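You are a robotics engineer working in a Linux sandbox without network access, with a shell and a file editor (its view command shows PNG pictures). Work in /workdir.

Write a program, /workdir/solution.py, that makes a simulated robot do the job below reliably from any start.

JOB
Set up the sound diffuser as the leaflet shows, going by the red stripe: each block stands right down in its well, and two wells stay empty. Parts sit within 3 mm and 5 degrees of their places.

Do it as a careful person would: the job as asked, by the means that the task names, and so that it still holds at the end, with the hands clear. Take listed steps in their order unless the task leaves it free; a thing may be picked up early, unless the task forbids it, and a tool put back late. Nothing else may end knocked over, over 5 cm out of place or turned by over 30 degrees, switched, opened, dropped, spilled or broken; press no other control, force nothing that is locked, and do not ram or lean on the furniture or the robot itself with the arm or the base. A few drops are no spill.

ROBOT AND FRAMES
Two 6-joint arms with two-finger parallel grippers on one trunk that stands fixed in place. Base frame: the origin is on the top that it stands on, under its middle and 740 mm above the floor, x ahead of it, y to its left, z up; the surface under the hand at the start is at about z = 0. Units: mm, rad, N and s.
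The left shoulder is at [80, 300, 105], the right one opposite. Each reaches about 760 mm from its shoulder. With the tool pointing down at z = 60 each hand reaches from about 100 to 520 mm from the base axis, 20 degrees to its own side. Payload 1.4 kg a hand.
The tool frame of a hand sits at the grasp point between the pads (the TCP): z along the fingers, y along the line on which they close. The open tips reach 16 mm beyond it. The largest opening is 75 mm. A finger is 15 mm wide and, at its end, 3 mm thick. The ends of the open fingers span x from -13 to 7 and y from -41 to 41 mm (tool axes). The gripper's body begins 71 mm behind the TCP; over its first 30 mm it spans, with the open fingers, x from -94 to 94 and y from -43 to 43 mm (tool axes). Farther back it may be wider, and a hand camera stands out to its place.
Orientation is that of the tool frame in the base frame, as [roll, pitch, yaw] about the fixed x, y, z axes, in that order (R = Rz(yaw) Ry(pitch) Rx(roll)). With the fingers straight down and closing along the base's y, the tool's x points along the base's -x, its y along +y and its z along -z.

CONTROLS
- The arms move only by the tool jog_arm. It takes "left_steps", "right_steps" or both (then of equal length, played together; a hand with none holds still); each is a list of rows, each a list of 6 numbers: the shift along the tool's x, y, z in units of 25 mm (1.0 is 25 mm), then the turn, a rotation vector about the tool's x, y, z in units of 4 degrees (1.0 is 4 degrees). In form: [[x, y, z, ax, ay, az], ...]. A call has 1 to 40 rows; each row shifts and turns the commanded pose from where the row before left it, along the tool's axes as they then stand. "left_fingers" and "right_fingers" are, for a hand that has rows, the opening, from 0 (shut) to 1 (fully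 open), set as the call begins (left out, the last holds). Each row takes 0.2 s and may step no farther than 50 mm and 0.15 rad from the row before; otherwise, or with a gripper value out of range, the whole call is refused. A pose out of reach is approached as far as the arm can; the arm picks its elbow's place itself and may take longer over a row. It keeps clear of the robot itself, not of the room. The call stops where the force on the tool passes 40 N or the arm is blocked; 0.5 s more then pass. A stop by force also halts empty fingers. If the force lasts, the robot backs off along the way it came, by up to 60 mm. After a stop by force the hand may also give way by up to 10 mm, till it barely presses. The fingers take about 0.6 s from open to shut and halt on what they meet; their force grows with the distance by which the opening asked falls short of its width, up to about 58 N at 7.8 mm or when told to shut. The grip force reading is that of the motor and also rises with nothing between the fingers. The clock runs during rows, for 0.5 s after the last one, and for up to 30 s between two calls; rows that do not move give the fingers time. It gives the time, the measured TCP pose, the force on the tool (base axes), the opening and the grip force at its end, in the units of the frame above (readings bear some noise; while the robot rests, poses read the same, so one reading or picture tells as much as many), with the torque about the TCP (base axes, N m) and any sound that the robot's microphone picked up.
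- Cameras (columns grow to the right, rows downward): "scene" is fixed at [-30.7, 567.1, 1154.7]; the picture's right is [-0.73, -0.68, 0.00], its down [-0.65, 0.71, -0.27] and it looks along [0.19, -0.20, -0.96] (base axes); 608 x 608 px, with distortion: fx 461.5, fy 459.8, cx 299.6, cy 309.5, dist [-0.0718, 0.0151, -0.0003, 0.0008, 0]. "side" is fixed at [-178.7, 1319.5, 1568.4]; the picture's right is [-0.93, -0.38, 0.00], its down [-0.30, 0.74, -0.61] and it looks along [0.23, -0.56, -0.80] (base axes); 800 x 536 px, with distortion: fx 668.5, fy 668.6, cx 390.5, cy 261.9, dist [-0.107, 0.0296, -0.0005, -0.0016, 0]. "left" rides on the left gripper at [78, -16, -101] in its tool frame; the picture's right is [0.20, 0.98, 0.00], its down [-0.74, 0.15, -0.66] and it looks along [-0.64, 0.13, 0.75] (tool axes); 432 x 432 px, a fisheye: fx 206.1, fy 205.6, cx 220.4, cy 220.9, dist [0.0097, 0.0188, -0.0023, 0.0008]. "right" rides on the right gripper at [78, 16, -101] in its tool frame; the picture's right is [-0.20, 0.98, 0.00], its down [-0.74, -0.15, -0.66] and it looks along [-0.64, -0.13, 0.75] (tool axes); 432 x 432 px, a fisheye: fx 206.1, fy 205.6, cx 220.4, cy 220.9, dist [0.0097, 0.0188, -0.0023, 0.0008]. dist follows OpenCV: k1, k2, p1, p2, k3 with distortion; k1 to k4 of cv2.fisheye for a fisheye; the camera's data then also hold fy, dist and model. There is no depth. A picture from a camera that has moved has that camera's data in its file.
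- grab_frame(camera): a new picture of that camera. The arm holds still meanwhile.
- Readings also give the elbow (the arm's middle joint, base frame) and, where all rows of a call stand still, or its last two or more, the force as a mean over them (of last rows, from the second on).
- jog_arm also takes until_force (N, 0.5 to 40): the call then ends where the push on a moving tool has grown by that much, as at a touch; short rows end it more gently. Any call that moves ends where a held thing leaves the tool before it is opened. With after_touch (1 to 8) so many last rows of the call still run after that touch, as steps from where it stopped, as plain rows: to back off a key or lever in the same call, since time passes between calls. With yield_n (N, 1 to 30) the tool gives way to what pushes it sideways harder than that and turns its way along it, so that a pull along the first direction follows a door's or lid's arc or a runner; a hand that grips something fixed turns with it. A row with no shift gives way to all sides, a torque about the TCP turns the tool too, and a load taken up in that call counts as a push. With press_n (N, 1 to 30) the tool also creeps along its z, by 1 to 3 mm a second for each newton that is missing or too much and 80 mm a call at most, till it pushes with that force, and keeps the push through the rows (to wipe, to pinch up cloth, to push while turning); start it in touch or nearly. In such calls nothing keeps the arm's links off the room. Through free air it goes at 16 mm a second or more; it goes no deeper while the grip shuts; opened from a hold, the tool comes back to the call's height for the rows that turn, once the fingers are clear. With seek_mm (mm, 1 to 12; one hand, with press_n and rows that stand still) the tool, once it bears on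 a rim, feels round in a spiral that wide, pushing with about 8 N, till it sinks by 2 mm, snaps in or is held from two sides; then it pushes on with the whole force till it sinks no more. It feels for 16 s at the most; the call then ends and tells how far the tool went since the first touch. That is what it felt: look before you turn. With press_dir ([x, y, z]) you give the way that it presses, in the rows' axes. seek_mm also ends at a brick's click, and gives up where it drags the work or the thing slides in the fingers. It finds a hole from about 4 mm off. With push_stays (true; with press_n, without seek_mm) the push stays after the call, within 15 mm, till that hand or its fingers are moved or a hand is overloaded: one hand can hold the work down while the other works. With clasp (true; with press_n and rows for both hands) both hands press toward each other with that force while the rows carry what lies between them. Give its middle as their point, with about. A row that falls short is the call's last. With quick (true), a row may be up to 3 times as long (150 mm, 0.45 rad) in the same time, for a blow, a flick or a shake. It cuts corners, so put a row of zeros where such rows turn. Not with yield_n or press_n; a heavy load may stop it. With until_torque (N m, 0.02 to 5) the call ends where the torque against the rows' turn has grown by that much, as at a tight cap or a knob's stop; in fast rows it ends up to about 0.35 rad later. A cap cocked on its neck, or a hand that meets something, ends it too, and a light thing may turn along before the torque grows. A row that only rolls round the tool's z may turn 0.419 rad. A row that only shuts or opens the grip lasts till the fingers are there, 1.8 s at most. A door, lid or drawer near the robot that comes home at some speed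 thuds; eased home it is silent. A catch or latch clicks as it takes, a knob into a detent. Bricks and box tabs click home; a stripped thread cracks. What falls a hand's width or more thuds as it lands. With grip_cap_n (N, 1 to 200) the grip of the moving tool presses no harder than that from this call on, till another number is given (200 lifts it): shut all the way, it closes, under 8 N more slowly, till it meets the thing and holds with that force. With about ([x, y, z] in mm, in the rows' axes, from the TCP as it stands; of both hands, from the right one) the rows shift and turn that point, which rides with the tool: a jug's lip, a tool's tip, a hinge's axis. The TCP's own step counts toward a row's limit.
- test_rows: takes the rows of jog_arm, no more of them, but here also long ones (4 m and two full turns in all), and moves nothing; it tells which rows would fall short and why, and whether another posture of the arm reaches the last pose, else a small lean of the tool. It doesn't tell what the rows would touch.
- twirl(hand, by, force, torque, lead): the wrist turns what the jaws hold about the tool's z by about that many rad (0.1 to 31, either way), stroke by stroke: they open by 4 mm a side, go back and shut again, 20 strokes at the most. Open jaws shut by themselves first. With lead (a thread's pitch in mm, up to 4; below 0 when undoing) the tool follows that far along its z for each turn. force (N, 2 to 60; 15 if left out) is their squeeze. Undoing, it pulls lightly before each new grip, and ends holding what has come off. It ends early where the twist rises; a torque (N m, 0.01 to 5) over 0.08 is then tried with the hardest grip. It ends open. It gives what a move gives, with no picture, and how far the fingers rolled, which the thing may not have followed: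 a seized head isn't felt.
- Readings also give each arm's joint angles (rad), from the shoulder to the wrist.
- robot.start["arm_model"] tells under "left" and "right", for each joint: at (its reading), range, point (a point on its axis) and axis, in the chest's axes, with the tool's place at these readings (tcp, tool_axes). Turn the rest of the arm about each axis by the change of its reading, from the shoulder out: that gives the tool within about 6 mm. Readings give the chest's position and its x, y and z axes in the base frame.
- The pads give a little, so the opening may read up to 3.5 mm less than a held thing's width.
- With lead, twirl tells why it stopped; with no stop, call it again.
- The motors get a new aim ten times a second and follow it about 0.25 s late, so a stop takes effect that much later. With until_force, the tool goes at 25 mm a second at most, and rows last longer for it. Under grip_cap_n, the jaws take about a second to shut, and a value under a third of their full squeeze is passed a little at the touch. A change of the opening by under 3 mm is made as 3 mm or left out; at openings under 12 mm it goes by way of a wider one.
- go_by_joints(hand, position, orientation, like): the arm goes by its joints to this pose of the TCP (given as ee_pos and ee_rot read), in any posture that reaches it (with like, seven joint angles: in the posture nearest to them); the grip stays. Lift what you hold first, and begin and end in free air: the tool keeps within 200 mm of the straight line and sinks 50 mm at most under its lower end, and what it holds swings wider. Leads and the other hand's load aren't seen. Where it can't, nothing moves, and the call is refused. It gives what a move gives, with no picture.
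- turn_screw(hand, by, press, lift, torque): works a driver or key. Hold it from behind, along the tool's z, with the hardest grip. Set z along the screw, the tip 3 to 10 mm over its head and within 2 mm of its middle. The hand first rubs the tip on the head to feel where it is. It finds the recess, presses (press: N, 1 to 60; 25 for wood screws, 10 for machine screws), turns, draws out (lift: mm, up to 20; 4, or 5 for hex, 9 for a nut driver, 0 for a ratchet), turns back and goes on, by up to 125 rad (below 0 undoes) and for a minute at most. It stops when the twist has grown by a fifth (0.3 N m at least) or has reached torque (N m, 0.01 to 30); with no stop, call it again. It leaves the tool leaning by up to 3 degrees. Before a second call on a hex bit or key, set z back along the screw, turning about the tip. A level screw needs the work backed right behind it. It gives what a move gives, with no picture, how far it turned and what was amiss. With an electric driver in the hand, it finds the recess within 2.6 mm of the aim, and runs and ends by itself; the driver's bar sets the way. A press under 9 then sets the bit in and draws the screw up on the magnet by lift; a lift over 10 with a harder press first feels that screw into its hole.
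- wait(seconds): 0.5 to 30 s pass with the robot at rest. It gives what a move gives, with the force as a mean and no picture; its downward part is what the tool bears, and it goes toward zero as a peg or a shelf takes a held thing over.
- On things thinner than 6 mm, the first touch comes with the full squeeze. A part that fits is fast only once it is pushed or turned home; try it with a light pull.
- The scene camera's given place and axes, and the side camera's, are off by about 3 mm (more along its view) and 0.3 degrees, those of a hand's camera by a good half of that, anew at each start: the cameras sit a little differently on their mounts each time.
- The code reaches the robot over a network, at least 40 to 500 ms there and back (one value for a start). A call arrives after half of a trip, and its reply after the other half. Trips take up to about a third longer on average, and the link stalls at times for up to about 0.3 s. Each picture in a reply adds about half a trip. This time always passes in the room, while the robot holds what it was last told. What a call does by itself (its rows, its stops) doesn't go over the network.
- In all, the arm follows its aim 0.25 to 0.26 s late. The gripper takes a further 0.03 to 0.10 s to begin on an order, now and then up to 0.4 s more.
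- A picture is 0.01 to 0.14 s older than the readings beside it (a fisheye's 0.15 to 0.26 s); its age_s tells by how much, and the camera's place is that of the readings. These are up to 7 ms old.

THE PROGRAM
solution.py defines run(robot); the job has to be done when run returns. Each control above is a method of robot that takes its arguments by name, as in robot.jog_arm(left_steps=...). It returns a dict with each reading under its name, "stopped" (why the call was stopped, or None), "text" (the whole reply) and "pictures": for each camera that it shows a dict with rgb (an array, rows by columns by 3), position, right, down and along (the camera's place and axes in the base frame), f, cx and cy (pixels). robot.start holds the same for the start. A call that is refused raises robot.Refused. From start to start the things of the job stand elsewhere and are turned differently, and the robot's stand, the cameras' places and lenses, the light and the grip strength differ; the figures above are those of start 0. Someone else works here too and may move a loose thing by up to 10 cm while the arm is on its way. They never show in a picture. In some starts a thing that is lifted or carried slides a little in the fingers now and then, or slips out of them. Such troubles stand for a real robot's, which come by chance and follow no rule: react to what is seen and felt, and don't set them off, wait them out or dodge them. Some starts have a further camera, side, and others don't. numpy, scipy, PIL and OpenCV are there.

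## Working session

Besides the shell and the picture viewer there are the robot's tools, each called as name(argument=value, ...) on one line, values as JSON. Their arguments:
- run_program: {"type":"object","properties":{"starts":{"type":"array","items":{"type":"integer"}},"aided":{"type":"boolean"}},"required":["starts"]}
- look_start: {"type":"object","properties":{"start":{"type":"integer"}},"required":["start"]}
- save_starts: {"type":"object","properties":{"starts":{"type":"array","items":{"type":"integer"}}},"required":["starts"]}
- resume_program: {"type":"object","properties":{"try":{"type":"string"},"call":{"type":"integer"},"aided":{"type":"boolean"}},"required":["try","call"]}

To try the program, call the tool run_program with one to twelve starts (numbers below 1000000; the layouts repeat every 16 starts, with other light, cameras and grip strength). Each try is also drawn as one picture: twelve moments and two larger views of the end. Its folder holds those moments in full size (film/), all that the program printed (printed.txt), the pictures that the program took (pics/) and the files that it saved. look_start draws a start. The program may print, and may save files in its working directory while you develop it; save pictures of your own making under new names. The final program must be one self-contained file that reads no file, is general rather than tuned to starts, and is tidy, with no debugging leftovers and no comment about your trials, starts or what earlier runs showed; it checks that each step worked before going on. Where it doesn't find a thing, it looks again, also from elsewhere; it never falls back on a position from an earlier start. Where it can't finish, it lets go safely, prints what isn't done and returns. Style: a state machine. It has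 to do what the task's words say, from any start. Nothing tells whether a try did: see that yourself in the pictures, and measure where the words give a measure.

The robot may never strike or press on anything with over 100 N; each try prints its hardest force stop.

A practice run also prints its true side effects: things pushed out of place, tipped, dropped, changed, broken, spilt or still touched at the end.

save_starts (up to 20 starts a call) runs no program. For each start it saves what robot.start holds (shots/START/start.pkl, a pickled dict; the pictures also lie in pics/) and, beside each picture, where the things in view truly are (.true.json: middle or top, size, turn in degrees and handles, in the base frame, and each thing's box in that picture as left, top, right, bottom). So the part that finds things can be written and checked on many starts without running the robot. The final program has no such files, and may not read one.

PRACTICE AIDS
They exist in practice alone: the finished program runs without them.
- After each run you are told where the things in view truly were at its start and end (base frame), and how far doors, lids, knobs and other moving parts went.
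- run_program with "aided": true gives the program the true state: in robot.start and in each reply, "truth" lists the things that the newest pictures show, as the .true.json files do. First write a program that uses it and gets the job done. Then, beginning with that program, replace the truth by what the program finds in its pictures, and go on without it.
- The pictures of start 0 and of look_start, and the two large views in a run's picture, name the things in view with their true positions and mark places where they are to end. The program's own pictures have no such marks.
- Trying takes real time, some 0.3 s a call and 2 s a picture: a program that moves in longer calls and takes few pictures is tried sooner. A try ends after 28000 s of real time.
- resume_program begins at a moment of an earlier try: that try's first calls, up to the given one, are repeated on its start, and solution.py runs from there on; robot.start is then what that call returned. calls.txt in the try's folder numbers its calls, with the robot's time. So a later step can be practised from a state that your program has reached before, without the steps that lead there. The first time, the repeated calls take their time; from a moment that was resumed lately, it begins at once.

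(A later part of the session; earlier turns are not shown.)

run_program(starts=[0,1,2,10], aided=true)

```text
start 0: the program ran to its end; ended at 4 s after 1 calls; force stops 0; side effects: none; picture: runs/012_start0/film.png
truly, at the start (base frame, mm): diffuser frame middle [260.0, 260.0, 20.0], turned -90.0 degrees; short block middle [181.0, 499.0, 28.0], turned -95.0 degrees; short block middle [181.0, 88.0, 28.0], turned -88.0 degrees; short block middle [181.0, 566.0, 28.0], turned -92.0 degrees; short block middle [181.0, -180.0, 28.0], turned -85.0 degrees; short block middle [181.0, -113.0, 28.0], turned -89.0 degrees; medium block middle [181.0, 432.0, 40.0], turned -93.0 degrees; medium block middle [181.0, 633.0, 40.0], turned -86.0 degrees; medium block middle [181.0, 700.0, 40.0], turned -90.0 degrees; medium block middle [181.0, 21.0, 40.0], turned -94.0 degrees; long block middle [181.0, -46.0, 53.0], turned -87.0 degrees; long block middle [251.0, 466.0, 53.0], turned -91.0 degrees; long block middle [251.0, -146.0, 53.0], turned -95.0 degrees; long block middle [251.0, -79.0, 53.0], turned -88.0 degrees; extra long block middle [251.0, 600.0, 65.0], turned -92.0 degrees; extra long block middle [251.0, 667.0, 65.0], turned -85.0 degrees
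truly, at the end (base frame, mm): diffuser frame middle [260.0, 260.0, 20.0], turned -90.0 degrees; short block middle [181.0, 499.0, 28.0], turned -95.0 degrees; short block middle [181.0, 88.0, 28.0], turned -88.0 degrees; short block middle [181.0, 566.0, 28.0], turned -92.0 degrees; short block middle [181.0, -180.0, 28.0], turned -85.0 degrees; short block middle [181.0, -113.0, 28.0], turned -89.0 degrees; medium block middle [181.0, 432.0, 40.0], turned -93.0 degrees; medium block middle [181.0, 633.0, 40.0], turned -86.0 degrees; medium block middle [181.0, 700.0, 40.0], turned -90.0 degrees; medium block middle [181.0, 21.0, 40.0], turned -94.0 degrees; long block middle [181.0, -46.0, 53.0], turned -87.0 degrees; long block middle [251.0, 466.0, 53.0], turned -91.0 degrees; long block middle [251.0, -146.0, 53.0], turned -95.0 degrees; long block middle [251.0, -79.0, 53.0], turned -88.0 degrees; extra long block middle [251.0, 600.0, 65.0], turned -92.0 degrees; extra long block middle [251.0, 667.0, 65.0], turned -85.0 degrees
Traceback (most recent call last):
  File "solution.py", line 1623, in run
    try: Job(REC).run()
         ~~~~~~~~~~~~^^
  File "solution.py", line 1301, in run
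    state = state()
  File "solution.py", line 1592, in g
    r=f(*a,**k);after(r,*a,**k);return r
  File "solution.py", line 1382, in withdraw
    self.arm.follow([np.linspace(self.arm.joints, self.lookout(150, 0), 20)], 36)
    ~~~~~~~~~~~~~~~^^^^^^^^^^^^^^^^^^^^^^^^^^^^^^^^^^^^^^^^^^^^^^^^^^^^^^^^^^^^^^
  File "solution.py", line 1592, in g
    r=f(*a,**k);after(r,*a,**k);return r
                ~~~~~^^^^^^^^^^
TypeError: _fol() takes 3 positional arguments but 4 were given
END t 4.4 calls 1 real 3 cpu 0

start 1: the program ran to its end; ended at 5 s after 1 calls; force stops 0; side effects: none; picture: runs/012_start1/film.png
truly, at the start (base frame, mm): diffuser frame middle [260.0, 260.0, 20.0], turned -90.0 degrees; short block middle [181.0, 499.0, 28.0], turned -95.0 degrees; short block middle [181.0, 88.0, 28.0], turned -88.0 degrees; short block middle [181.0, 566.0, 28.0], turned -92.0 degrees; short block middle [181.0, -180.0, 28.0], turned -85.0 degrees; short block middle [181.0, -113.0, 28.0], turned -89.0 degrees; medium block middle [181.0, 432.0, 40.0], turned -93.0 degrees; medium block middle [181.0, 633.0, 40.0], turned -86.0 degrees; medium block middle [181.0, 700.0, 40.0], turned -90.0 degrees; medium block middle [181.0, 21.0, 40.0], turned -94.0 degrees; long block middle [181.0, -46.0, 53.0], turned -87.0 degrees; long block middle [251.0, 466.0, 53.0], turned -91.0 degrees; long block middle [251.0, -146.0, 53.0], turned -95.0 degrees; long block middle [251.0, -79.0, 53.0], turned -88.0 degrees; extra long block middle [251.0, 600.0, 65.0], turned -92.0 degrees; extra long block middle [251.0, 667.0, 65.0], turned -85.0 degrees
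truly, at the end (base frame, mm): diffuser frame middle [260.0, 260.0, 20.0], turned -90.0 degrees; short block middle [181.0, 499.0, 28.0], turned -95.0 degrees; short block middle [181.0, 88.0, 28.0], turned -88.0 degrees; short block middle [181.0, 566.0, 28.0], turned -92.0 degrees; short block middle [181.0, -180.0, 28.0], turned -85.0 degrees; short block middle [181.0, -113.0, 28.0], turned -89.0 degrees; medium block middle [181.0, 432.0, 40.0], turned -93.0 degrees; medium block middle [181.0, 633.0, 40.0], turned -86.0 degrees; medium block middle [181.0, 700.0, 40.0], turned -90.0 degrees; medium block middle [181.0, 21.0, 40.0], turned -94.0 degrees; long block middle [181.0, -46.0, 53.0], turned -87.0 degrees; long block middle [251.0, 466.0, 53.0], turned -91.0 degrees; long block middle [251.0, -146.0, 53.0], turned -95.0 degrees; long block middle [251.0, -79.0, 53.0], turned -88.0 degrees; extra long block middle [251.0, 600.0, 65.0], turned -92.0 degrees; extra long block middle [251.0, 667.0, 65.0], turned -85.0 degrees
Traceback (most recent call last):
  File "solution.py", line 1623, in run
    try: Job(REC).run()
         ~~~~~~~~~~~~^^
  File "solution.py", line 1301, in run
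    state = state()
  File "solution.py", line 1592, in g
    r=f(*a,**k);after(r,*a,**k);return r
  File "solution.py", line 1382, in withdraw
    self.arm.follow([np.linspace(self.arm.joints, self.lookout(150, 0), 20)], 36)
    ~~~~~~~~~~~~~~~^^^^^^^^^^^^^^^^^^^^^^^^^^^^^^^^^^^^^^^^^^^^^^^^^^^^^^^^^^^^^^
  File "solution.py", line 1592, in g
    r=f(*a,**k);after(r,*a,**k);return r
                ~~~~~^^^^^^^^^^
TypeError: _fol() takes 3 positional arguments but 4 were given
END t 4.4 calls 1 real 3 cpu 0

start 2: the program ran to its end; ended at 5 s after 1 calls; force stops 0; side effects: none; picture: runs/012_start2/film.png
truly, at the start (base frame, mm): diffuser frame middle [260.0, 263.0, 20.0], turned -90.0 degrees; short block middle [160.0, 506.0, 28.0], turned -99.0 degrees; short block middle [174.0, 90.0, 28.0], turned -88.0 degrees; short block middle [164.0, 573.0, 28.0], turned -96.0 degrees; short block middle [176.0, -178.0, 28.0], turned -85.0 degrees; short block middle [175.0, -111.0, 28.0], turned -89.0 degrees; medium block middle [156.0, 439.0, 40.0], turned -97.0 degrees; medium block middle [168.0, 640.0, 40.0], turned -90.0 degrees; medium block middle [172.0, 707.0, 40.0], turned -94.0 degrees; medium block middle [175.0, 23.0, 40.0], turned -94.0 degrees; long block middle [175.0, -44.0, 53.0], turned -87.0 degrees; long block middle [228.0, 469.0, 53.0], turned -95.0 degrees; long block middle [246.0, -144.0, 53.0], turned -95.0 degrees; long block middle [245.0, -77.0, 53.0], turned -88.0 degrees; extra long block middle [236.0, 602.0, 65.0], turned -96.0 degrees; extra long block middle [240.0, 669.0, 65.0], turned -89.0 degrees
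truly, at the end (base frame, mm): diffuser frame middle [260.0, 263.0, 20.0], turned -90.0 degrees; short block middle [160.0, 506.0, 28.0], turned -99.0 degrees; short block middle [174.0, 90.0, 28.0], turned -88.0 degrees; short block middle [164.0, 573.0, 28.0], turned -96.0 degrees; short block middle [176.0, -178.0, 28.0], turned -85.0 degrees; short block middle [175.0, -111.0, 28.0], turned -89.0 degrees; medium block middle [156.0, 439.0, 40.0], turned -97.0 degrees; medium block middle [168.0, 640.0, 40.0], turned -90.0 degrees; medium block middle [172.0, 707.0, 40.0], turned -94.0 degrees; medium block middle [175.0, 23.0, 40.0], turned -94.0 degrees; long block middle [175.0, -44.0, 53.0], turned -87.0 degrees; long block middle [228.0, 469.0, 53.0], turned -95.0 degrees; long block middle [246.0, -144.0, 53.0], turned -95.0 degrees; long block middle [245.0, -77.0, 53.0], turned -88.0 degrees; extra long block middle [236.0, 602.0, 65.0], turned -96.0 degrees; extra long block middle [240.0, 669.0, 65.0], turned -89.0 degrees
Traceback (most recent call last):
  File "solution.py", line 1623, in run
    try: Job(REC).run()
         ~~~~~~~~~~~~^^
  File "solution.py", line 1301, in run
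    state = state()
  File "solution.py", line 1592, in g
    r=f(*a,**k);after(r,*a,**k);return r
  File "solution.py", line 1382, in withdraw
    self.arm.follow([np.linspace(self.arm.joints, self.lookout(150, 0), 20)], 36)
    ~~~~~~~~~~~~~~~^^^^^^^^^^^^^^^^^^^^^^^^^^^^^^^^^^^^^^^^^^^^^^^^^^^^^^^^^^^^^^
  File "solution.py", line 1592, in g
    r=f(*a,**k);after(r,*a,**k);return r
                ~~~~~^^^^^^^^^^
TypeError: _fol() takes 3 positional arguments but 4 were given
END t 4.6 calls 1 real 3 cpu 0

start 10: the program ran to its end; ended at 4 s after 1 calls; force stops 0; side effects: none; picture: runs/012_start10/film.png
truly, at the start (base frame, mm): diffuser frame middle [260.0, 260.0, 20.0], turned -90.0 degrees; short block middle [181.0, 499.0, 28.0], turned -95.0 degrees; short block middle [181.0, 88.0, 28.0], turned -88.0 degrees; short block middle [181.0, 566.0, 28.0], turned -92.0 degrees; short block middle [181.0, -180.0, 28.0], turned -85.0 degrees; short block middle [181.0, -113.0, 28.0], turned -89.0 degrees; medium block middle [181.0, 432.0, 40.0], turned -93.0 degrees; medium block middle [181.0, 633.0, 40.0], turned -86.0 degrees; medium block middle [181.0, 700.0, 40.0], turned -90.0 degrees; medium block middle [181.0, 21.0, 40.0], turned -94.0 degrees; long block middle [181.0, -46.0, 53.0], turned -87.0 degrees; long block middle [251.0, 466.0, 53.0], turned -91.0 degrees; long block middle [251.0, -146.0, 53.0], turned -95.0 degrees; long block middle [251.0, -79.0, 53.0], turned -88.0 degrees; extra long block middle [251.0, 600.0, 65.0], turned -92.0 degrees; extra long block middle [251.0, 667.0, 65.0], turned -85.0 degrees
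truly, at the end (base frame, mm): diffuser frame middle [260.0, 260.0, 20.0], turned -90.0 degrees; short block middle [181.0, 499.0, 28.0], turned -95.0 degrees; short block middle [181.0, 88.0, 28.0], turned -88.0 degrees; short block middle [181.0, 566.0, 28.0], turned -92.0 degrees; short block middle [181.0, -180.0, 28.0], turned -85.0 degrees; short block middle [181.0, -113.0, 28.0], turned -89.0 degrees; medium block middle [181.0, 432.0, 40.0], turned -93.0 degrees; medium block middle [181.0, 633.0, 40.0], turned -86.0 degrees; medium block middle [181.0, 700.0, 40.0], turned -90.0 degrees; medium block middle [181.0, 21.0, 40.0], turned -94.0 degrees; long block middle [181.0, -46.0, 53.0], turned -87.0 degrees; long block middle [251.0, 466.0, 53.0], turned -91.0 degrees; long block middle [251.0, -146.0, 53.0], turned -95.0 degrees; long block middle [251.0, -79.0, 53.0], turned -88.0 degrees; extra long block middle [251.0, 600.0, 65.0], turned -92.0 degrees; extra long block middle [251.0, 667.0, 65.0], turned -85.0 degrees
Traceback (most recent call last):
  File "solution.py", line 1623, in run
    try: Job(REC).run()
         ~~~~~~~~~~~~^^
  File "solution.py", line 1301, in run
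    state = state()
  File "solution.py", line 1592, in g
    r=f(*a,**k);after(r,*a,**k);return r
  File "solution.py", line 1382, in withdraw
    self.arm.follow([np.linspace(self.arm.joints, self.lookout(150, 0), 20)], 36)
    ~~~~~~~~~~~~~~~^^^^^^^^^^^^^^^^^^^^^^^^^^^^^^^^^^^^^^^^^^^^^^^^^^^^^^^^^^^^^^
  File "solution.py", line 1592, in g
    r=f(*a,**k);after(r,*a,**k);return r
                ~~~~~^^^^^^^^^^
TypeError: _fol() takes 3 positional arguments but 4 were given
END t 4.2 calls 1 real 3 cpu 0
```

```bash
cd /workdir && ls && wc -l src/*.py dev/*.py && cat dev/build.sh && cat dev/hooks.py && cat dev/jobhooks.py
```

```text
__pycache__
dev
pics
runs
shots
solution.py
src
start0
v
  204 src/p0_head.py
  372 src/p1_view.py
  233 src/p2_find.py
   88 src/p3_kin.py
  138 src/p4_arm.py
  145 src/p5_plan.py
   87 src/p6_world.py
  303 src/p7_job.py
   38 dev/base0.py
   17 dev/cam0.py
   20 dev/e1.py
   10 dev/e2.py
   29 dev/e3.py
   11 dev/e4.py
   46 dev/hooks.py
   11 dev/jobhooks.py
   42 dev/lib.py
   16 dev/mont.py
    9 dev/t1.py
   16 dev/t10.py
   25 dev/t11.py
   16 dev/t2.py
   31 dev/t3.py
   21 dev/t4.py
    9 dev/t5.py
   14 dev/t6.py
   18 dev/t7.py
   11 dev/t8.py
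    8 dev/t9.py
 1988 total
#!/bin/bash
# build.sh [clean]
cd /workdir
cat src/p*.py > solution.py
if [ "$1" != clean ]; then sed '/#JOBHOOKS/r dev/jobhooks.py' dev/hooks.py >> solution.py; fi
python3 -m py_compile solution.py && wc -l solution.py

# ======== development hooks
import pickle, time, traceback
np.set_printoptions(suppress=True, precision=1, linewidth=190)
U6=np.r_[1,1,1,DEG,DEG,DEG]
class Rec:
    def __init__(s,r): s.r=r;s.start=r.start;s.Refused=r.Refused;s.log=[];s.t=0
    def __getattr__(s,n):
        def f(**k):
            d=getattr(s.r,n)(**k);s.t=d.get('time_s',s.t)
            e={a:b for a,b in d.items() if a!='pictures'}
            e['pictures']={c:{**p,'rgb':cv2.imencode('.png',p['rgb'])[1]} for c,p in d.get('pictures',{}).items()}
            s.log.append((n,k,e))
            odd={a:b for a,b in d.items() if b and not a.startswith(('left_','right_','chest','left joints','right joints')) and a not in('text','time_s','pictures','truth')}
            if odd: print('   !!',len(s.log),n,str(odd)[:300])
            return d
        return f
def hook(cls,name,after):
    get,put=(globals().__getitem__,globals().__setitem__) if cls is None else (lambda n:getattr(cls,n),lambda n,v:setattr(cls,n,v))
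    f=get(name)
    def g(*a,**k):
        r=f(*a,**k);after(r,*a,**k);return r
    g.__name__=name;put(name,g)
LAST={}
def pstr(plan): return plan and ' '.join(''.join(plan.get((r,c),'.')[0] for c in range(5)) for r in range(4))
def bstr(b): return f"{b.kind[0]}({b.centre[0]:.0f},{b.centre[1]:.0f},{b.centre[2]:.0f}|{wrap(yaw_of(b.pose),np.pi/2)/DEG:.0f},{tilt_of(b.pose)/DEG:.0f}|{b.trust:.1f})"
hook(Fit,'__init__',lambda r,s,*a,**k:LAST.update(prev=LAST.get('fit'),fit=s))
def fstr(f): return f"{f.count(f.bodies[0])}/{f.share(f.bodies[0]):.2f}"
hook(Calibration,'learn',lambda r,s,q,c:print('   cal',len(REC.log),fstr(LAST['fit']),round(r,1),s.errors/np.r_[[DEG]*6,[1]*6,[DEG]*3]))
hook(None,'read_leaflet',lambda r,v:r[0] and print('   leaflet',pstr(r[0]),r[1].centre))
hook(World,'review',lambda r,s,v,*a,**k:print('   review',len(REC.log),len(s.loose),[t.centre[:2] for t in s.trays],' '.join(map(bstr,s.loose))))
def _fol(r,s,legs,**k):
    print('   move',len(REC.log),'t',REC.t,s.tool[:3,3],'err',twist_between(s.kin.forward(legs[-1][-1]),s.kin.forward(s.joints))/U6,'F',s.reply['left_ft_force'],'w',s.opening,'' if r else 'FAILED')
hook(Arm,'follow',_fol)
hook(Arm,'fingers',lambda r,s,o,**k:print('   fingers',o,s.opening,s.reply['left_finger_force'],s.reply.get('left_mean force')))
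hook(Planner,'route',lambda r,s,a,b,*x:r is None and print('   NO ROUTE',a,b))
hook(Planner,'line',lambda r,s,a,b:r is None and print('   NO LINE',a,b[:3,3]))
#JOBHOOKS
def run(robot):
    global REC
    REC=Rec(robot);t=time.time()
    try: Job(REC).run()
    except Exception: traceback.print_exc(file=__import__('sys').stdout)
    finally:
        print('END t',REC.t,'calls',len(REC.log),'real',round(time.time()-t),'cpu',round(time.process_time()))
        if not globals().get('REPLAY'): pickle.dump(dict(start=robot.start,log=REC.log),open('log.pkl','wb'))
def _load(r,s):
    print('   load',len(REC.log),'off',r,None if r is None else twist_between(s.target,s.arm.tool)[3:]/DEG,'held',s.held.centre,turn_of(s.held.pose[:3,:3]@np.diag([-1,1,-1]))/DEG,fstr(LAST['prev']),'frame',fstr(LAST['fit']),s.world.frame.centre[:2],round(yaw_of(s.world.frame.pose)/DEG,1))
hook(Job,'see_load',_load)
def _state(r,s,n):
    x=''
    if n in('choose','approach') and s.block is not None and r and r.__name__ in('approach','take'):
        T=s.block.pose@s.grasp
        x=f"{bstr(s.block)} {s.well} grasp {s.grasp[:3,3]} lean {tilt_of(T)/DEG:.0f} head {np.arctan2(-T[0,1],T[1,1])/DEG:.0f} gap {clearance(T[None],hand_cloud(PICK_OPENING),s.world.bodies(but=s.block))}"
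    print(n.upper(),len(REC.log),'->',r and r.__name__,x)
for _n in 'withdraw find_frame calibrate read_plan survey choose approach take carry align insert release dropped finish'.split():
    hook(Job,_n,lambda r,s,_n=_n:_state(r,s,_n))
```

```bash
cd /workdir && cat src/p0_head.py src/p1_view.py
```

```text
"""Sets up the sound diffuser as its leaflet shows.

The left hand reads the plan from the leaflet, calibrates its own joints on the
frame's grid and then sets the blocks in the leaflet's order, short ones first.
Every grasp and every insertion is guided and checked by fitting box models of
the things to the pictures. The job itself is the state machine at the end.

Units: mm, rad, N. Poses are 4 x 4 matrices in the base frame.
"""
import collections
import functools
import itertools

import cv2
import numpy as np
from scipy import ndimage
from scipy.optimize import linear_sum_assignment
from scipy.spatial.transform import Rotation

DEG = np.pi / 180

# The kit. The frame's x axis points away from its red stripe, its y axis to the left.
SIDE = 36.0
LENGTH = {"white": 45.0, "orange": 70.0, "teal": 95.0, "brown": 120.0}
ORDER = sorted(LENGTH, key=LENGTH.get)
ROWS, COLS, EMPTY_WELLS = 4, 5, 2
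PITCH, WALL = 41.2, 3.7
PLATE_Z, FLOOR_Z, RIM_Z = 24.0, 25.0, 39.0
FRAME_HALF = (105.0, 125.0)
STRIPE_X, STRIPE_HALF = -96.0, (6.6, 104.0)
TRAY_HALF, TRAY_FLOOR_Z, TRAY_RIM_Z = (64.0, 163.0), 5.0, 13.0
PANEL_HALF = (51.0, 61.0)  # the leaflet's view from above, in the frame's axes
SHEET_MIDDLE, SHEET_HALF = (86.0, 128.0), (149.0, 210.0)  # the sheet, from that panel's middle
WORK_AREA = ((-150.0, 700.0), (-450.0, 950.0))

# Each material in neutral light (RGB): facing up, facing sideways, and how much its hue varies.
PAINT = {
    "table": ((150, 157, 138), (105, 110, 93), 0.04),
    "wood": ((150, 127, 90), (85, 67, 42), 0.045),
    "slate": ((76, 74, 72), (45, 44, 43), 0.05),
    "red": ((170, 60, 55), (110, 36, 32), 0.18),
    "white": ((222, 221, 219), (138, 130, 115), 0.045),
    "orange": ((208, 144, 80), (120, 68, 29), 0.08),
    "teal": ((80, 152, 151), (41, 79, 71), 0.14),
    "brown": ((116, 88, 72), (61, 43, 31), 0.045),
}
MATERIALS = list(PAINT)


# ---------------------------------------------------------------- geometry

def turn(vector):
    return Rotation.from_rotvec(vector).as_matrix()


def turn_of(matrix):
    return Rotation.from_matrix(matrix).as_rotvec()


def pose(position=(0, 0, 0), axes=None):
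    out = np.eye(4)
    out[:3, 3] = position
    if axes is not None:
        out[:3, :3] = axes
    return out


def level_pose(x, y, z, yaw):
    return pose((x, y, z), turn((0, 0, yaw)))


def inverse(T):
    return pose(-T[:3, :3].T @ T[:3, 3], T[:3, :3].T)


def apply(T, points):
    return np.asarray(points, float) @ T[:3, :3].T + T[:3, 3]


def shifted(T, offset):
    return pose(T[:3, 3] + offset, T[:3, :3])


def nudged(T, twist):
    """T shifted by twist[:3] and turned about its own origin by twist[3:] (base axes)."""
    return pose(T[:3, 3] + twist[:3], turn(twist[3:]) @ T[:3, :3])


def twist_between(A, B):
    return np.r_[B[:3, 3] - A[:3, 3], turn_of(B[:3, :3] @ A[:3, :3].T)]


def yaw_of(T):
    return np.arctan2(T[1, 0], T[0, 0])


def tilt_of(T):
    return np.arccos(min(1.0, abs(T[2, 2])))


def wrap(angle, period=2 * np.pi):
    return (angle + period / 2) % period - period / 2


def norm(vectors):
    return np.linalg.norm(vectors, axis=-1)


def spread(across, up, tilt, yaw):
    """Covariance of a twist, from its deviations in mm and degrees."""
    return np.diag(np.square([across, across, up, tilt * DEG, tilt * DEG, yaw * DEG]))


CORNERS = np.array(list(itertools.product((-1.0, 1.0), repeat=3)))


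class Body:
    """A rigid thing made of boxes, each given as (pose in the thing, half size, material)."""

    def __init__(self, kind, place, parts, bulk=None):
        self.kind, self.pose, self.parts = kind, place, parts
        self.bulk = bulk or parts  # fewer boxes that fill the same room
        self.trust = 0.0

    @property
    def centre(self):
        return self.pose[:3, 3]

    def at(self, place):
        return Body(self.kind, place, self.parts, self.bulk)

    def boxes(self):
        return [(self.pose @ local, half, material) for local, half, material in self.parts]

    def corners(self):
        return np.vstack([apply(T, CORNERS * half) for T, half, _ in self.boxes()])

    def distance(self, points):
        """How far points lie outside the thing; below zero inside it."""
        nearest = np.inf
        for local, half, _ in self.bulk:
            beyond = np.abs(apply(inverse(self.pose @ local), points)) - half
            nearest = np.minimum(nearest, norm(np.maximum(beyond, 0))
                                 + np.minimum(beyond.max(-1), 0))
        return nearest

    def skin(self, spacing=9.0):
        """Points all over the thing's first box, in its own axes."""
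        return box_skin(-self.parts[0][1], self.parts[0][1], spacing)


def box_skin(low, high, spacing):
    ticks = [np.linspace(a, b, int(np.ceil((b - a) / spacing)) + 1) for a, b in zip(low, high)]
    grid = np.stack(np.meshgrid(*ticks), -1).reshape(-1, 3)
    return grid[((grid == low) | (grid == high)).any(1)]


def slab(x, y, half_x, half_y, low, high, material):
    return pose((x, y, (low + high) / 2)), np.array([half_x, half_y, (high - low) / 2]), material


def make_block(kind, place):
    half = LENGTH[kind] / 2
    return Body(kind, place, [slab(0, 0, SIDE / 2, SIDE / 2, -half, half, kind)])


def foot_of(block):
    return apply(block.pose, (0, 0, -LENGTH[block.kind] / 2))


def make_frame(place):
    parts = [slab(0, 0, *FRAME_HALF, 0, PLATE_Z, "slate"),
             slab(STRIPE_X, 0, *STRIPE_HALF, PLATE_Z, PLATE_Z + 0.4, "red")]
    eaves = RIM_Z - WALL / 2
    walls = [level_pose((i - ROWS / 2) * PITCH, 0, 0, np.pi / 2) for i in range(ROWS + 1)]
    walls += [level_pose(0, (j - COLS / 2) * PITCH, 0, 0) for j in range(COLS + 1)]
    for wall, wells in zip(walls, [COLS] * (ROWS + 1) + [ROWS] * (COLS + 1)):
        half = (wells * PITCH + WALL) / 2
        local, size, _ = slab(0, 0, half, WALL / 2, PLATE_Z, eaves, "wood")
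        ridge = pose((0, 0, eaves), turn((np.pi / 4, 0, 0)))
        parts += [(wall @ local, size, "wood"),
                  (wall @ ridge, np.array([half, WALL / 8 ** 0.5, WALL / 8 ** 0.5]), "wood")]
    grid = slab(0, 0, (ROWS * PITCH + WALL) / 2, (COLS * PITCH + WALL) / 2, 0, RIM_Z, "wood")
    return Body("frame", place, parts, [parts[0], grid])


def make_tray(place):
    x, y = TRAY_HALF
    parts = [slab(0, 0, x, y, 0, TRAY_FLOOR_Z, "wood")]
    for side in (-1, 1):
        parts += [slab(side * (x - 2), 0, 2, y, TRAY_FLOOR_Z, TRAY_RIM_Z, "wood"),
                  slab(0, side * (y - 2), x, 2, TRAY_FLOOR_Z, TRAY_RIM_Z, "wood")]
    return Body("tray", place, parts)


def make_leaflet(panel):
    return Body("leaflet", panel, [slab(*SHEET_MIDDLE, *SHEET_HALF, -4, 0, "white")])


def well_pose(well, z):
    """Pose over a well in the frame. Row 0 lies at the stripe, column 0 at the left."""
    row, col = well
    return pose(((row - (ROWS - 1) / 2) * PITCH, ((COLS - 1) / 2 - col) * PITCH, z))


# ---------------------------------------------------------------- pictures

# One finger as seen from the hand camera (tool frame, y from the pad), and the gripper's body.
FINGER_HULL = np.array([(8, -1, 15), (8, 3, 15), (0, -1, 15), (8, 20, -36), (7, 23, -64),
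                        (8, 0, -66), (-60, 0, -50), (-60, 20, -66)], float)
PALM_HULL = np.array(list(itertools.product((-94.0, 8.0), (-46.0, 46.0), (-150.0, -66.0))))


class View:
    """A picture with its camera."""

    def __init__(self, picture):
        self.rgb = np.asarray(picture["rgb"], np.float32)
        self.focal = np.array([picture["f"], picture.get("fy", picture["f"])], float)
        self.middle = np.array([picture["cx"], picture["cy"]], float)
        self.dist = np.r_[np.asarray(picture.get("dist", ()), float), np.zeros(5)]
        self.fisheye = picture.get("model") == "fisheye"
        axes = np.array([picture["right"], picture["down"], picture["along"]], float).T
        self.pose = pose(picture["position"], Rotation.from_matrix(axes).as_matrix())
        self.light = np.ones(3)
        self.usable = np.ones(self.rgb.shape[:2], np.uint8)
        if self.fisheye:
            self.usable[norm(self.pixels() - self.middle) > 1.13 * self.focal[0]] = 0

    def pixels(self, step=1):
        rows, cols = self.usable.shape
        return np.stack(np.meshgrid(np.arange(0.0, cols, step), np.arange(0.0, rows, step)), -1)

    def _stretch(self, angle):
        k, square = self.dist, angle * angle
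        return 1 + square * (k[0] + square * (k[1] + square * (k[2] + square * k[3])))

    def _distort(self, flat):
        k, a, b = self.dist, flat[..., 0], flat[..., 1]
        square = np.minimum(a * a + b * b, 2.0)
        radial = 1 + square * (k[0] + square * (k[1] + square * k[4]))
        return np.stack([a * radial + 2 * k[2] * a * b + k[3] * (square + 2 * a * a),
                         b * radial + 2 * k[3] * a * b + k[2] * (square + 2 * b * b)], -1)

    def project(self, points):
        local = (np.asarray(points, float) - self.pose[:3, 3]) @ self.pose[:3, :3]
        if self.fisheye:
            off = norm(local[..., :2]) + 1e-9
            angle = np.arctan2(off, local[..., 2])
            flat = local[..., :2] * (angle * self._stretch(angle) / off)[..., None]
        else:
            flat = self._distort(local[..., :2] / np.maximum(local[..., 2:], 1.0))
        return flat * self.focal + self.middle

    def rays(self, pixels):
        seen = (np.asarray(pixels, float) - self.middle) / self.focal
        if self.fisheye:
            angle = radius = norm(seen) + 1e-9
            for _ in range(6):
                angle = radius / self._stretch(np.minimum(angle, 1.5))
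            local = np.concatenate([seen * (np.sin(angle) / radius)[..., None],
                                    np.cos(angle)[..., None]], -1)
        else:
            flat = seen
            for _ in range(6):
                flat = flat + seen - self._distort(flat)
            local = np.concatenate([flat, np.ones_like(flat[..., :1])], -1)
            local /= norm(local)[..., None]
        return local @ self.pose[:3, :3].T

    def on_level(self, pixels, z):
        """Where the rays through these pixels meet the level plane at height z."""
        rays, eye = self.rays(pixels), self.pose[:3, 3]
        return eye + rays * (z - eye[2]) / np.minimum(rays[..., 2:], -1e-3)

    def shows(self, pixels):
        return sample(self.usable, pixels, cv2.INTER_NEAREST) > 0

    def mask_hull(self, points, margin):
        """Marks the picture as unusable where the convex hull of these points covers it."""
        share = np.linspace(0, 1, 5)[:, None]
        cover = np.zeros_like(self.usable)
        for a, b, c in itertools.combinations(points, 3):
            outline = np.vstack([p + share * (q - p) for p, q in ((a, b), (b, c), (c, a))])
            cv2.fillPoly(cover, [np.rint(self.project(outline)).astype(np.int32)], 1)
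        self.usable[cv2.dilate(cover, np.ones((2 * margin + 1,) * 2, np.uint8)) > 0] = 0

    def mask_balls(self, balls):
        for ball in balls:
            radius = ball[3] * self.focal[0] / norm(ball[:3] - self.pose[:3, 3])
            column, row = np.clip(self.project(ball[:3]), -9999, 9999)
            cv2.circle(self.usable, (int(column), int(row)), int(radius + 2), 0, -1)

    def mask_gripper(self, tool, opening):
        self.mask_hull(apply(tool, PALM_HULL), 2)
        for side in (-1, 1):
            self.mask_hull(apply(tool, (FINGER_HULL + (0, opening / 2, 0)) * (1, side, 1)), 2)

    def measure_light(self, bodies):
        """Takes brightness and colour cast from the bare table."""
        scene, pixels = Scene(bodies), self.pixels(4)
        ground = self.on_level(pixels, 0)
        bare = (scene.owner[scene.render(self, 4)] == -1) & self.shows(pixels)
        bare &= (np.abs(ground[..., :2] - np.mean(WORK_AREA, 1)) < (250, 450)).all(-1)
        seen = self.rgb[::4, ::4][bare]
        if len(seen) > 100:
            hue = np.log((seen[:, ::2] + 8) / (seen[:, 1:2] + 8))
            off = norm(hue - np.median(hue, 0))
            self.light = np.median(seen[off <= np.median(off)], 0) / PAINT["table"][0]

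    def chances(self):
        """How well each material, facing up or sideways, explains each pixel (rows, cols, m, 2)."""
        def traits(rgb):
            logs = np.log(rgb + 3)
            return np.stack([logs[..., 0] - logs[..., 1], logs[..., 2] - logs[..., 1],
                             np.log(rgb.mean(-1) + 3)], -1)

        seen = traits(cv2.GaussianBlur(self.rgb, (0, 0), 0.7))
        out = np.zeros(seen.shape[:2] + (len(PAINT), 2), np.float32)
        for m, (top, side, hue) in enumerate(PAINT.values()):
            for k, (rgb, width) in enumerate([(top, (hue, 1.3 * hue, 0.18)),
                                              (side, (1.3 * hue, 1.9 * hue, 0.32))]):
                off = (seen - traits(np.minimum(rgb * self.light, 255))) / width
                out[..., m, k] = np.exp(-0.5 * np.square(off).sum(-1)) / np.prod(width)
        return out * (self.usable / (out.sum(3).max(2) + 0.5))[..., None, None]

    def chance_of(self, material):
        return self.chances[:, :, MATERIALS.index(material)].sum(2)


def sample(image, pixels, how=cv2.INTER_LINEAR):
    flat = np.asarray(pixels, np.float32).reshape(-1, 2)
    padded = np.zeros((len(flat) // 1000 + 1, 1000, 2), np.float32)
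    padded.reshape(-1, 2)[:len(flat)] = np.clip(flat, -9, 9999)
    values = cv2.remap(image, padded, None, how).reshape(-1, *image.shape[2:])[:len(flat)]
    return values.reshape(np.shape(pixels)[:-1] + image.shape[2:])


class Scene:
    """The faces of some bodies, for ray casting. The last two are the table and the unknown."""

    def __init__(self, bodies):
        self.boxes = [box for body in bodies for box in body.boxes()]
        owners = [i for i, body in enumerate(bodies) for _ in body.parts]
        materials = [MATERIALS.index(material) for _, _, material in self.boxes]
        self.owner = np.r_[np.repeat(owners, 6), -1, -2].astype(int)
        self.material = np.r_[np.repeat(materials, 6), 0, 0].astype(int)
        self.normal = np.vstack([np.vstack([T[:3, :3].T, -T[:3, :3].T]) for T, _, _ in self.boxes]
                                + [[(0, 0, 1), (0, 0, 1)]])

    def cast(self, eye, rays):
        """The face that each ray meets first, and how far off."""
        flat = rays.reshape(-1, 3).astype(np.float32)
        depth = eye[2] / np.maximum(-flat[:, 2], 1e-3) + 20
        face = len(self.owner) - 1 - (flat[:, 2] < -0.25)
        for k, (T, half, _) in enumerate(self.boxes):
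            towards = apply(T, CORNERS * half) - eye
            towards /= norm(towards)[:, None]
            axis = towards.mean(0) / norm(towards.mean(0))
            near = np.flatnonzero(flat @ axis.astype(np.float32) >= (towards @ axis).min() - 1e-5)
            local = T[:3, :3].T.astype(np.float32) @ flat[near].T
            slope = 1 / np.where(np.abs(local) < 1e-7, 1e-7, local)
            middle = (T[:3, :3].T @ (T[:3, 3] - eye)).astype(np.float32)[:, None] * slope
            width = half.astype(np.float32)[:, None] * np.abs(slope)
            entries = middle - width
            entry = entries.max(0)
            hit = np.flatnonzero((entry < (middle + width).min(0)) & (entry > 0)
                                 & (entry < depth[near] - 0.01))
            which = entries[:, hit].argmax(0)
            depth[near[hit]] = entry[hit]
            face[near[hit]] = 6 * k + which + 3 * (local[which, hit] > 0)
        return face.reshape(rays.shape[:-1]), depth.reshape(rays.shape[:-1])

    def render(self, view, step):
        return self.cast(view.pose[:3, 3], view.rays(view.pixels(step)))[0]

    def colours(self, view, learn):
        """The colour of every face: as painted or, with learn, as the picture shows it."""
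        upward = np.clip(1.3 * self.normal[:, 2:], 0, 1)
        paint = np.array([looks[:2] for looks in PAINT.values()])[self.material]
        colours = (upward * paint[:, 0] + (1 - upward) * paint[:, 1]) * view.light
        if learn:
            faces = self.render(view, 2)
            inner = ndimage.minimum_filter(faces, 3) == ndimage.maximum_filter(faces, 3)
            inner &= view.usable[::2, ::2] > 0
            faces, seen = faces[inner], view.rgb[::2, ::2][inner]
            for face in np.flatnonzero(np.bincount(faces, minlength=1) >= 5):
                colours[face] = np.median(seen[faces == face], 0)
        return np.minimum(colours, 255).astype(np.float32)


# ---------------------------------------------------------------- fitting models to edges

PROFILE_STEP = 0.5
PROFILE_HALF = 7


def box_edges(T, half, eye):
    """The edges of a box that face the eye; of a thin rod or a low wall only the telling ones."""
    local_eye = apply(inverse(T), eye)
    for axis in range(3):
        a, b = (axis + 1) % 3, (axis + 2) % 3
        if half[axis] < 5:
            continue
        for sign_a, sign_b in itertools.product((-1, 1), repeat=2):
            if sign_a * local_eye[a] < half[a] and sign_b * local_eye[b] < half[b]:
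                continue
            middle = T[:3, a] * sign_a * half[a] + T[:3, b] * sign_b * half[b]
            if max(half[a], half[b]) < 2 and middle[2] < 1:
                continue
            if half.min() < 2 and half[2] > 2 and middle[2] > 1:
                continue
            if half[2] < 1 and middle[2] < 0:
                continue
            yield T[:3, 3] + middle + np.outer((-1, 1), T[:3, axis] * half[axis])


class Edges:
    """Points on the visible edges of bodies.

    For each, match holds how well the picture fits the expected profile across the edge when
    that is shifted by each of shifts (pixels).
    """

    def __init__(self, view, bodies, others=(), reach=6, learn=True, spacing=5.0):
        scene, eye = Scene(list(bodies) + list(others)), view.pose[:3, 3]
        points, along, owner = self._candidates(view, bodies, spacing)
        pixel = view.project(points)
        tangent = view.project(points + along) - pixel
        normal = tangent[:, ::-1] * (1, -1) / (norm(tangent)[:, None] + 1e-9)
        distance = norm(points - eye)
        keep = scene.cast(eye, (points - eye) / distance[:, None])[1] > distance - 0.6
        for side in (-1, 0, 1):
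            keep &= view.shows(pixel + normal * side * PROFILE_HALF * PROFILE_STEP)
        self.points, self.owner = points[keep], owner[keep]
        self.pixel, self.normal = pixel[keep], normal[keep]
        self.gradient = np.stack([((view.project(self.points + step) - self.pixel)
                                   * self.normal).sum(1) for step in np.eye(3)], 1)
        steps = int(reach / PROFILE_STEP)
        self.shifts = np.arange(-steps, steps + 1) * PROFILE_STEP
        self.match = np.zeros((len(self.points), len(self.shifts)))
        self.contrast = np.zeros(len(self.points))
        if len(self.points):
            self._correlate(view, scene, learn, steps)

    @staticmethod
    def _candidates(view, bodies, spacing):
        eye = view.pose[:3, 3]
        points, along, owner = [np.zeros((0, 3))], [np.zeros((0, 3))], []
        for index, body in enumerate(bodies):
            for T, half, _ in body.boxes():
                for start, end in box_edges(T, half, eye):
                    length = norm(np.diff(view.project([start, end]), axis=0))[0]
                    count = int(min(length, 400) / spacing)
                    share = (np.arange(count)[:, None] + 0.75) / (count + 0.5)
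                    points.append(start + share * (end - start))
                    along.append(np.tile((end - start) / norm(end - start), (count, 1)))
                    owner += [index] * count
        return np.vstack(points), np.vstack(along), np.array(owner, int)

    def _across(self, offsets):
        return self.pixel[:, None] + self.normal[:, None] * offsets[None, :, None]

    def _correlate(self, view, scene, learn, steps):
        fine = np.arange(-2 * PROFILE_HALF - 4, 2 * PROFILE_HALF + 4) + 0.5
        faces = scene.cast(view.pose[:3, 3], view.rays(self._across(fine * PROFILE_STEP / 2)))[0]
        model = ndimage.gaussian_filter1d(scene.colours(view, learn)[faces], 3.2, 1, mode="nearest")
        model = (model[:, 3:-3:2] + model[:, 4:-2:2]) / 2
        model -= model.mean(1, keepdims=True)
        size = model.shape[1]
        pixels = self._across(np.arange(-steps - PROFILE_HALF, steps + PROFILE_HALF + 1)
                              * PROFILE_STEP)
        slide = np.lib.stride_tricks.sliding_window_view
        seen = slide(sample(view.rgb, pixels), size, 1)
        seen = seen - seen.mean(3, keepdims=True)
        model_power = np.square(model).sum((1, 2))[:, None]
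        floor = np.maximum(0.015 * model_power, 3 * size * 1.5)
        seen_power = np.square(seen).sum((2, 3)) + floor
        match = np.einsum("nscl,nlc->ns", seen, model) / np.sqrt(seen_power * model_power + 1e-6)
        self.contrast = np.sqrt(model_power[:, 0] / (3 * size))
        self.match = match * slide(view.shows(pixels), size, 1).all(2)
        self.match[self.contrast < 2] = 0

    def jacobian(self, origin):
        """Shift of each point across its edge for a twist about origin."""
        return np.hstack([self.gradient, np.cross(self.points - origin, self.gradient)])

    def support(self, shifts, slack):
        """Summed match for each row of candidate shifts, each allowed to be off by slack."""
        score = np.clip((self.match - 0.6) / 0.35, 0, 1) ** 2
        score = ndimage.maximum_filter1d(score, 2 * int(slack / PROFILE_STEP) + 1, 1)
        score = np.pad(score, ((0, 0), (1, 1)))
        index = np.rint((shifts - self.shifts[0]) / PROFILE_STEP).astype(int) + 1
        return score[np.arange(len(score)), np.clip(index, 0, score.shape[1] - 1)].sum(-1)

    def nearest(self, expected, width):
        """The best matching shift near the expected one, with a weight from 0 to 1."""
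        left, middle, right = self.match[:, :-2], self.match[:, 1:-1], self.match[:, 2:]
        shifts = self.shifts[1:-1]
        merit = middle - 0.05 * np.square((shifts - expected[:, None]) / width)
        merit[(middle < left) | (middle <= right) | (middle < 0.6)] = -np.inf
        at = np.arange(len(merit)), merit.argmax(1)
        bend = np.minimum(left[at] - 2 * middle[at] + right[at], -1e-6)
        found = shifts[at[1]] + PROFILE_STEP * np.clip((left[at] - right[at]) / (2 * bend), -1, 1)
        weight = np.clip((middle[at] - 0.6) / 0.3, 0, 1) * np.isfinite(merit[at])
        return found, weight * np.clip(1 - np.square((found - expected) / (2.5 * width)), 0, 1) ** 2


class Fit:
    """Moves bodies and the camera, within their spreads, till the edges lie on the picture's.

    loose pairs each body to be matched with the covariance of its pose (None if it is known);
    others only hide things. Afterwards share and count tell how much of each body's edges
    was found.
    """

    EDGE_NOISE = 0.9

    def __init__(self, view, loose, others=(), camera=None, reaches=(6, 3), search=0):
        self.view, self.others = view, others
        self.bodies = [body for body, _ in loose]
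        self.free = [(thing, thing.pose, cov) for thing, cov in [(view, camera)] + list(loose)
                     if cov is not None]
        for number, reach in enumerate(reaches):
            self._improve(reach, search if number == 0 else 0)

    def _improve(self, reach, search):
        edges = Edges(self.view, self.bodies, self.others, reach, learn=reach <= 6,
                      spacing=5.0 if self.view.fisheye else 2.5)
        size = 6 * len(self.free)
        J, prior, moved = np.zeros((len(edges.points), size)), np.zeros((size, size)), np.zeros(size)
        for k, (thing, start, cov) in enumerate(self.free):
            part = slice(6 * k, 6 * k + 6)
            sign = -1 if thing is self.view else (edges.owner == self.bodies.index(thing))[:, None]
            J[:, part] = sign * edges.jacobian(thing.pose[:3, 3])
            prior[part, part] = np.linalg.inv(cov)
            moved[part] = twist_between(start, thing.pose)
        step = np.zeros(size)
        if search:
            step[:6] = self._search(edges, J[:, :6], self.free[0][2], search)
        for width in np.geomspace(2.0 if search else reach / 2, 0.7, 8):
            found, weight = edges.nearest(J @ step, width)
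            weighted = J.T * weight / max(self.EDGE_NOISE, width) ** 2
            self.information = weighted @ J + prior
            step = np.linalg.solve(self.information, weighted @ found - prior @ moved)
        for k, (thing, _, _) in enumerate(self.free):
            thing.pose = nudged(thing.pose, step[6 * k:6 * k + 6])
        self.edges, self.error = edges, found - J @ step
        self.good = (weight > 0.2) & (np.abs(self.error) < 1.0)

    @staticmethod
    def _search(edges, J, cov, tries):
        """The twist with the most support, by rounds of ever narrower random guesses."""
        random, root = np.random.default_rng(0), np.linalg.cholesky(cov)
        best = np.zeros((1, 6))
        for scale, slack, kept in ((1.2, 2.0, 40), (0.4, 1.5, 20), (0.15, 1.0, 10), (0.06, 0.5, 1)):
            guesses = best[random.integers(len(best), size=tries)]
            guesses = np.vstack([best, guesses + scale * random.standard_normal((tries, 6))])
            merit = edges.support(guesses @ (J @ root).T, slack) - 0.3 * np.square(guesses).sum(1)
            best = guesses[np.argsort(-merit)[:kept]]
        return root @ best[0]

    def _of(self, body):
        return (self.edges.owner == self.bodies.index(body)) & (self.edges.contrast >= 3)

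    def count(self, body):
        return int(self.good[self._of(body)].sum())

    def share(self, body):
        return self.count(body) / max(1, self._of(body).sum())

    def covariance(self, thing):
        k = 6 * [free for free, _, _ in self.free].index(thing)
        return np.linalg.inv(self.information)[k:k + 6, k:k + 6]
```

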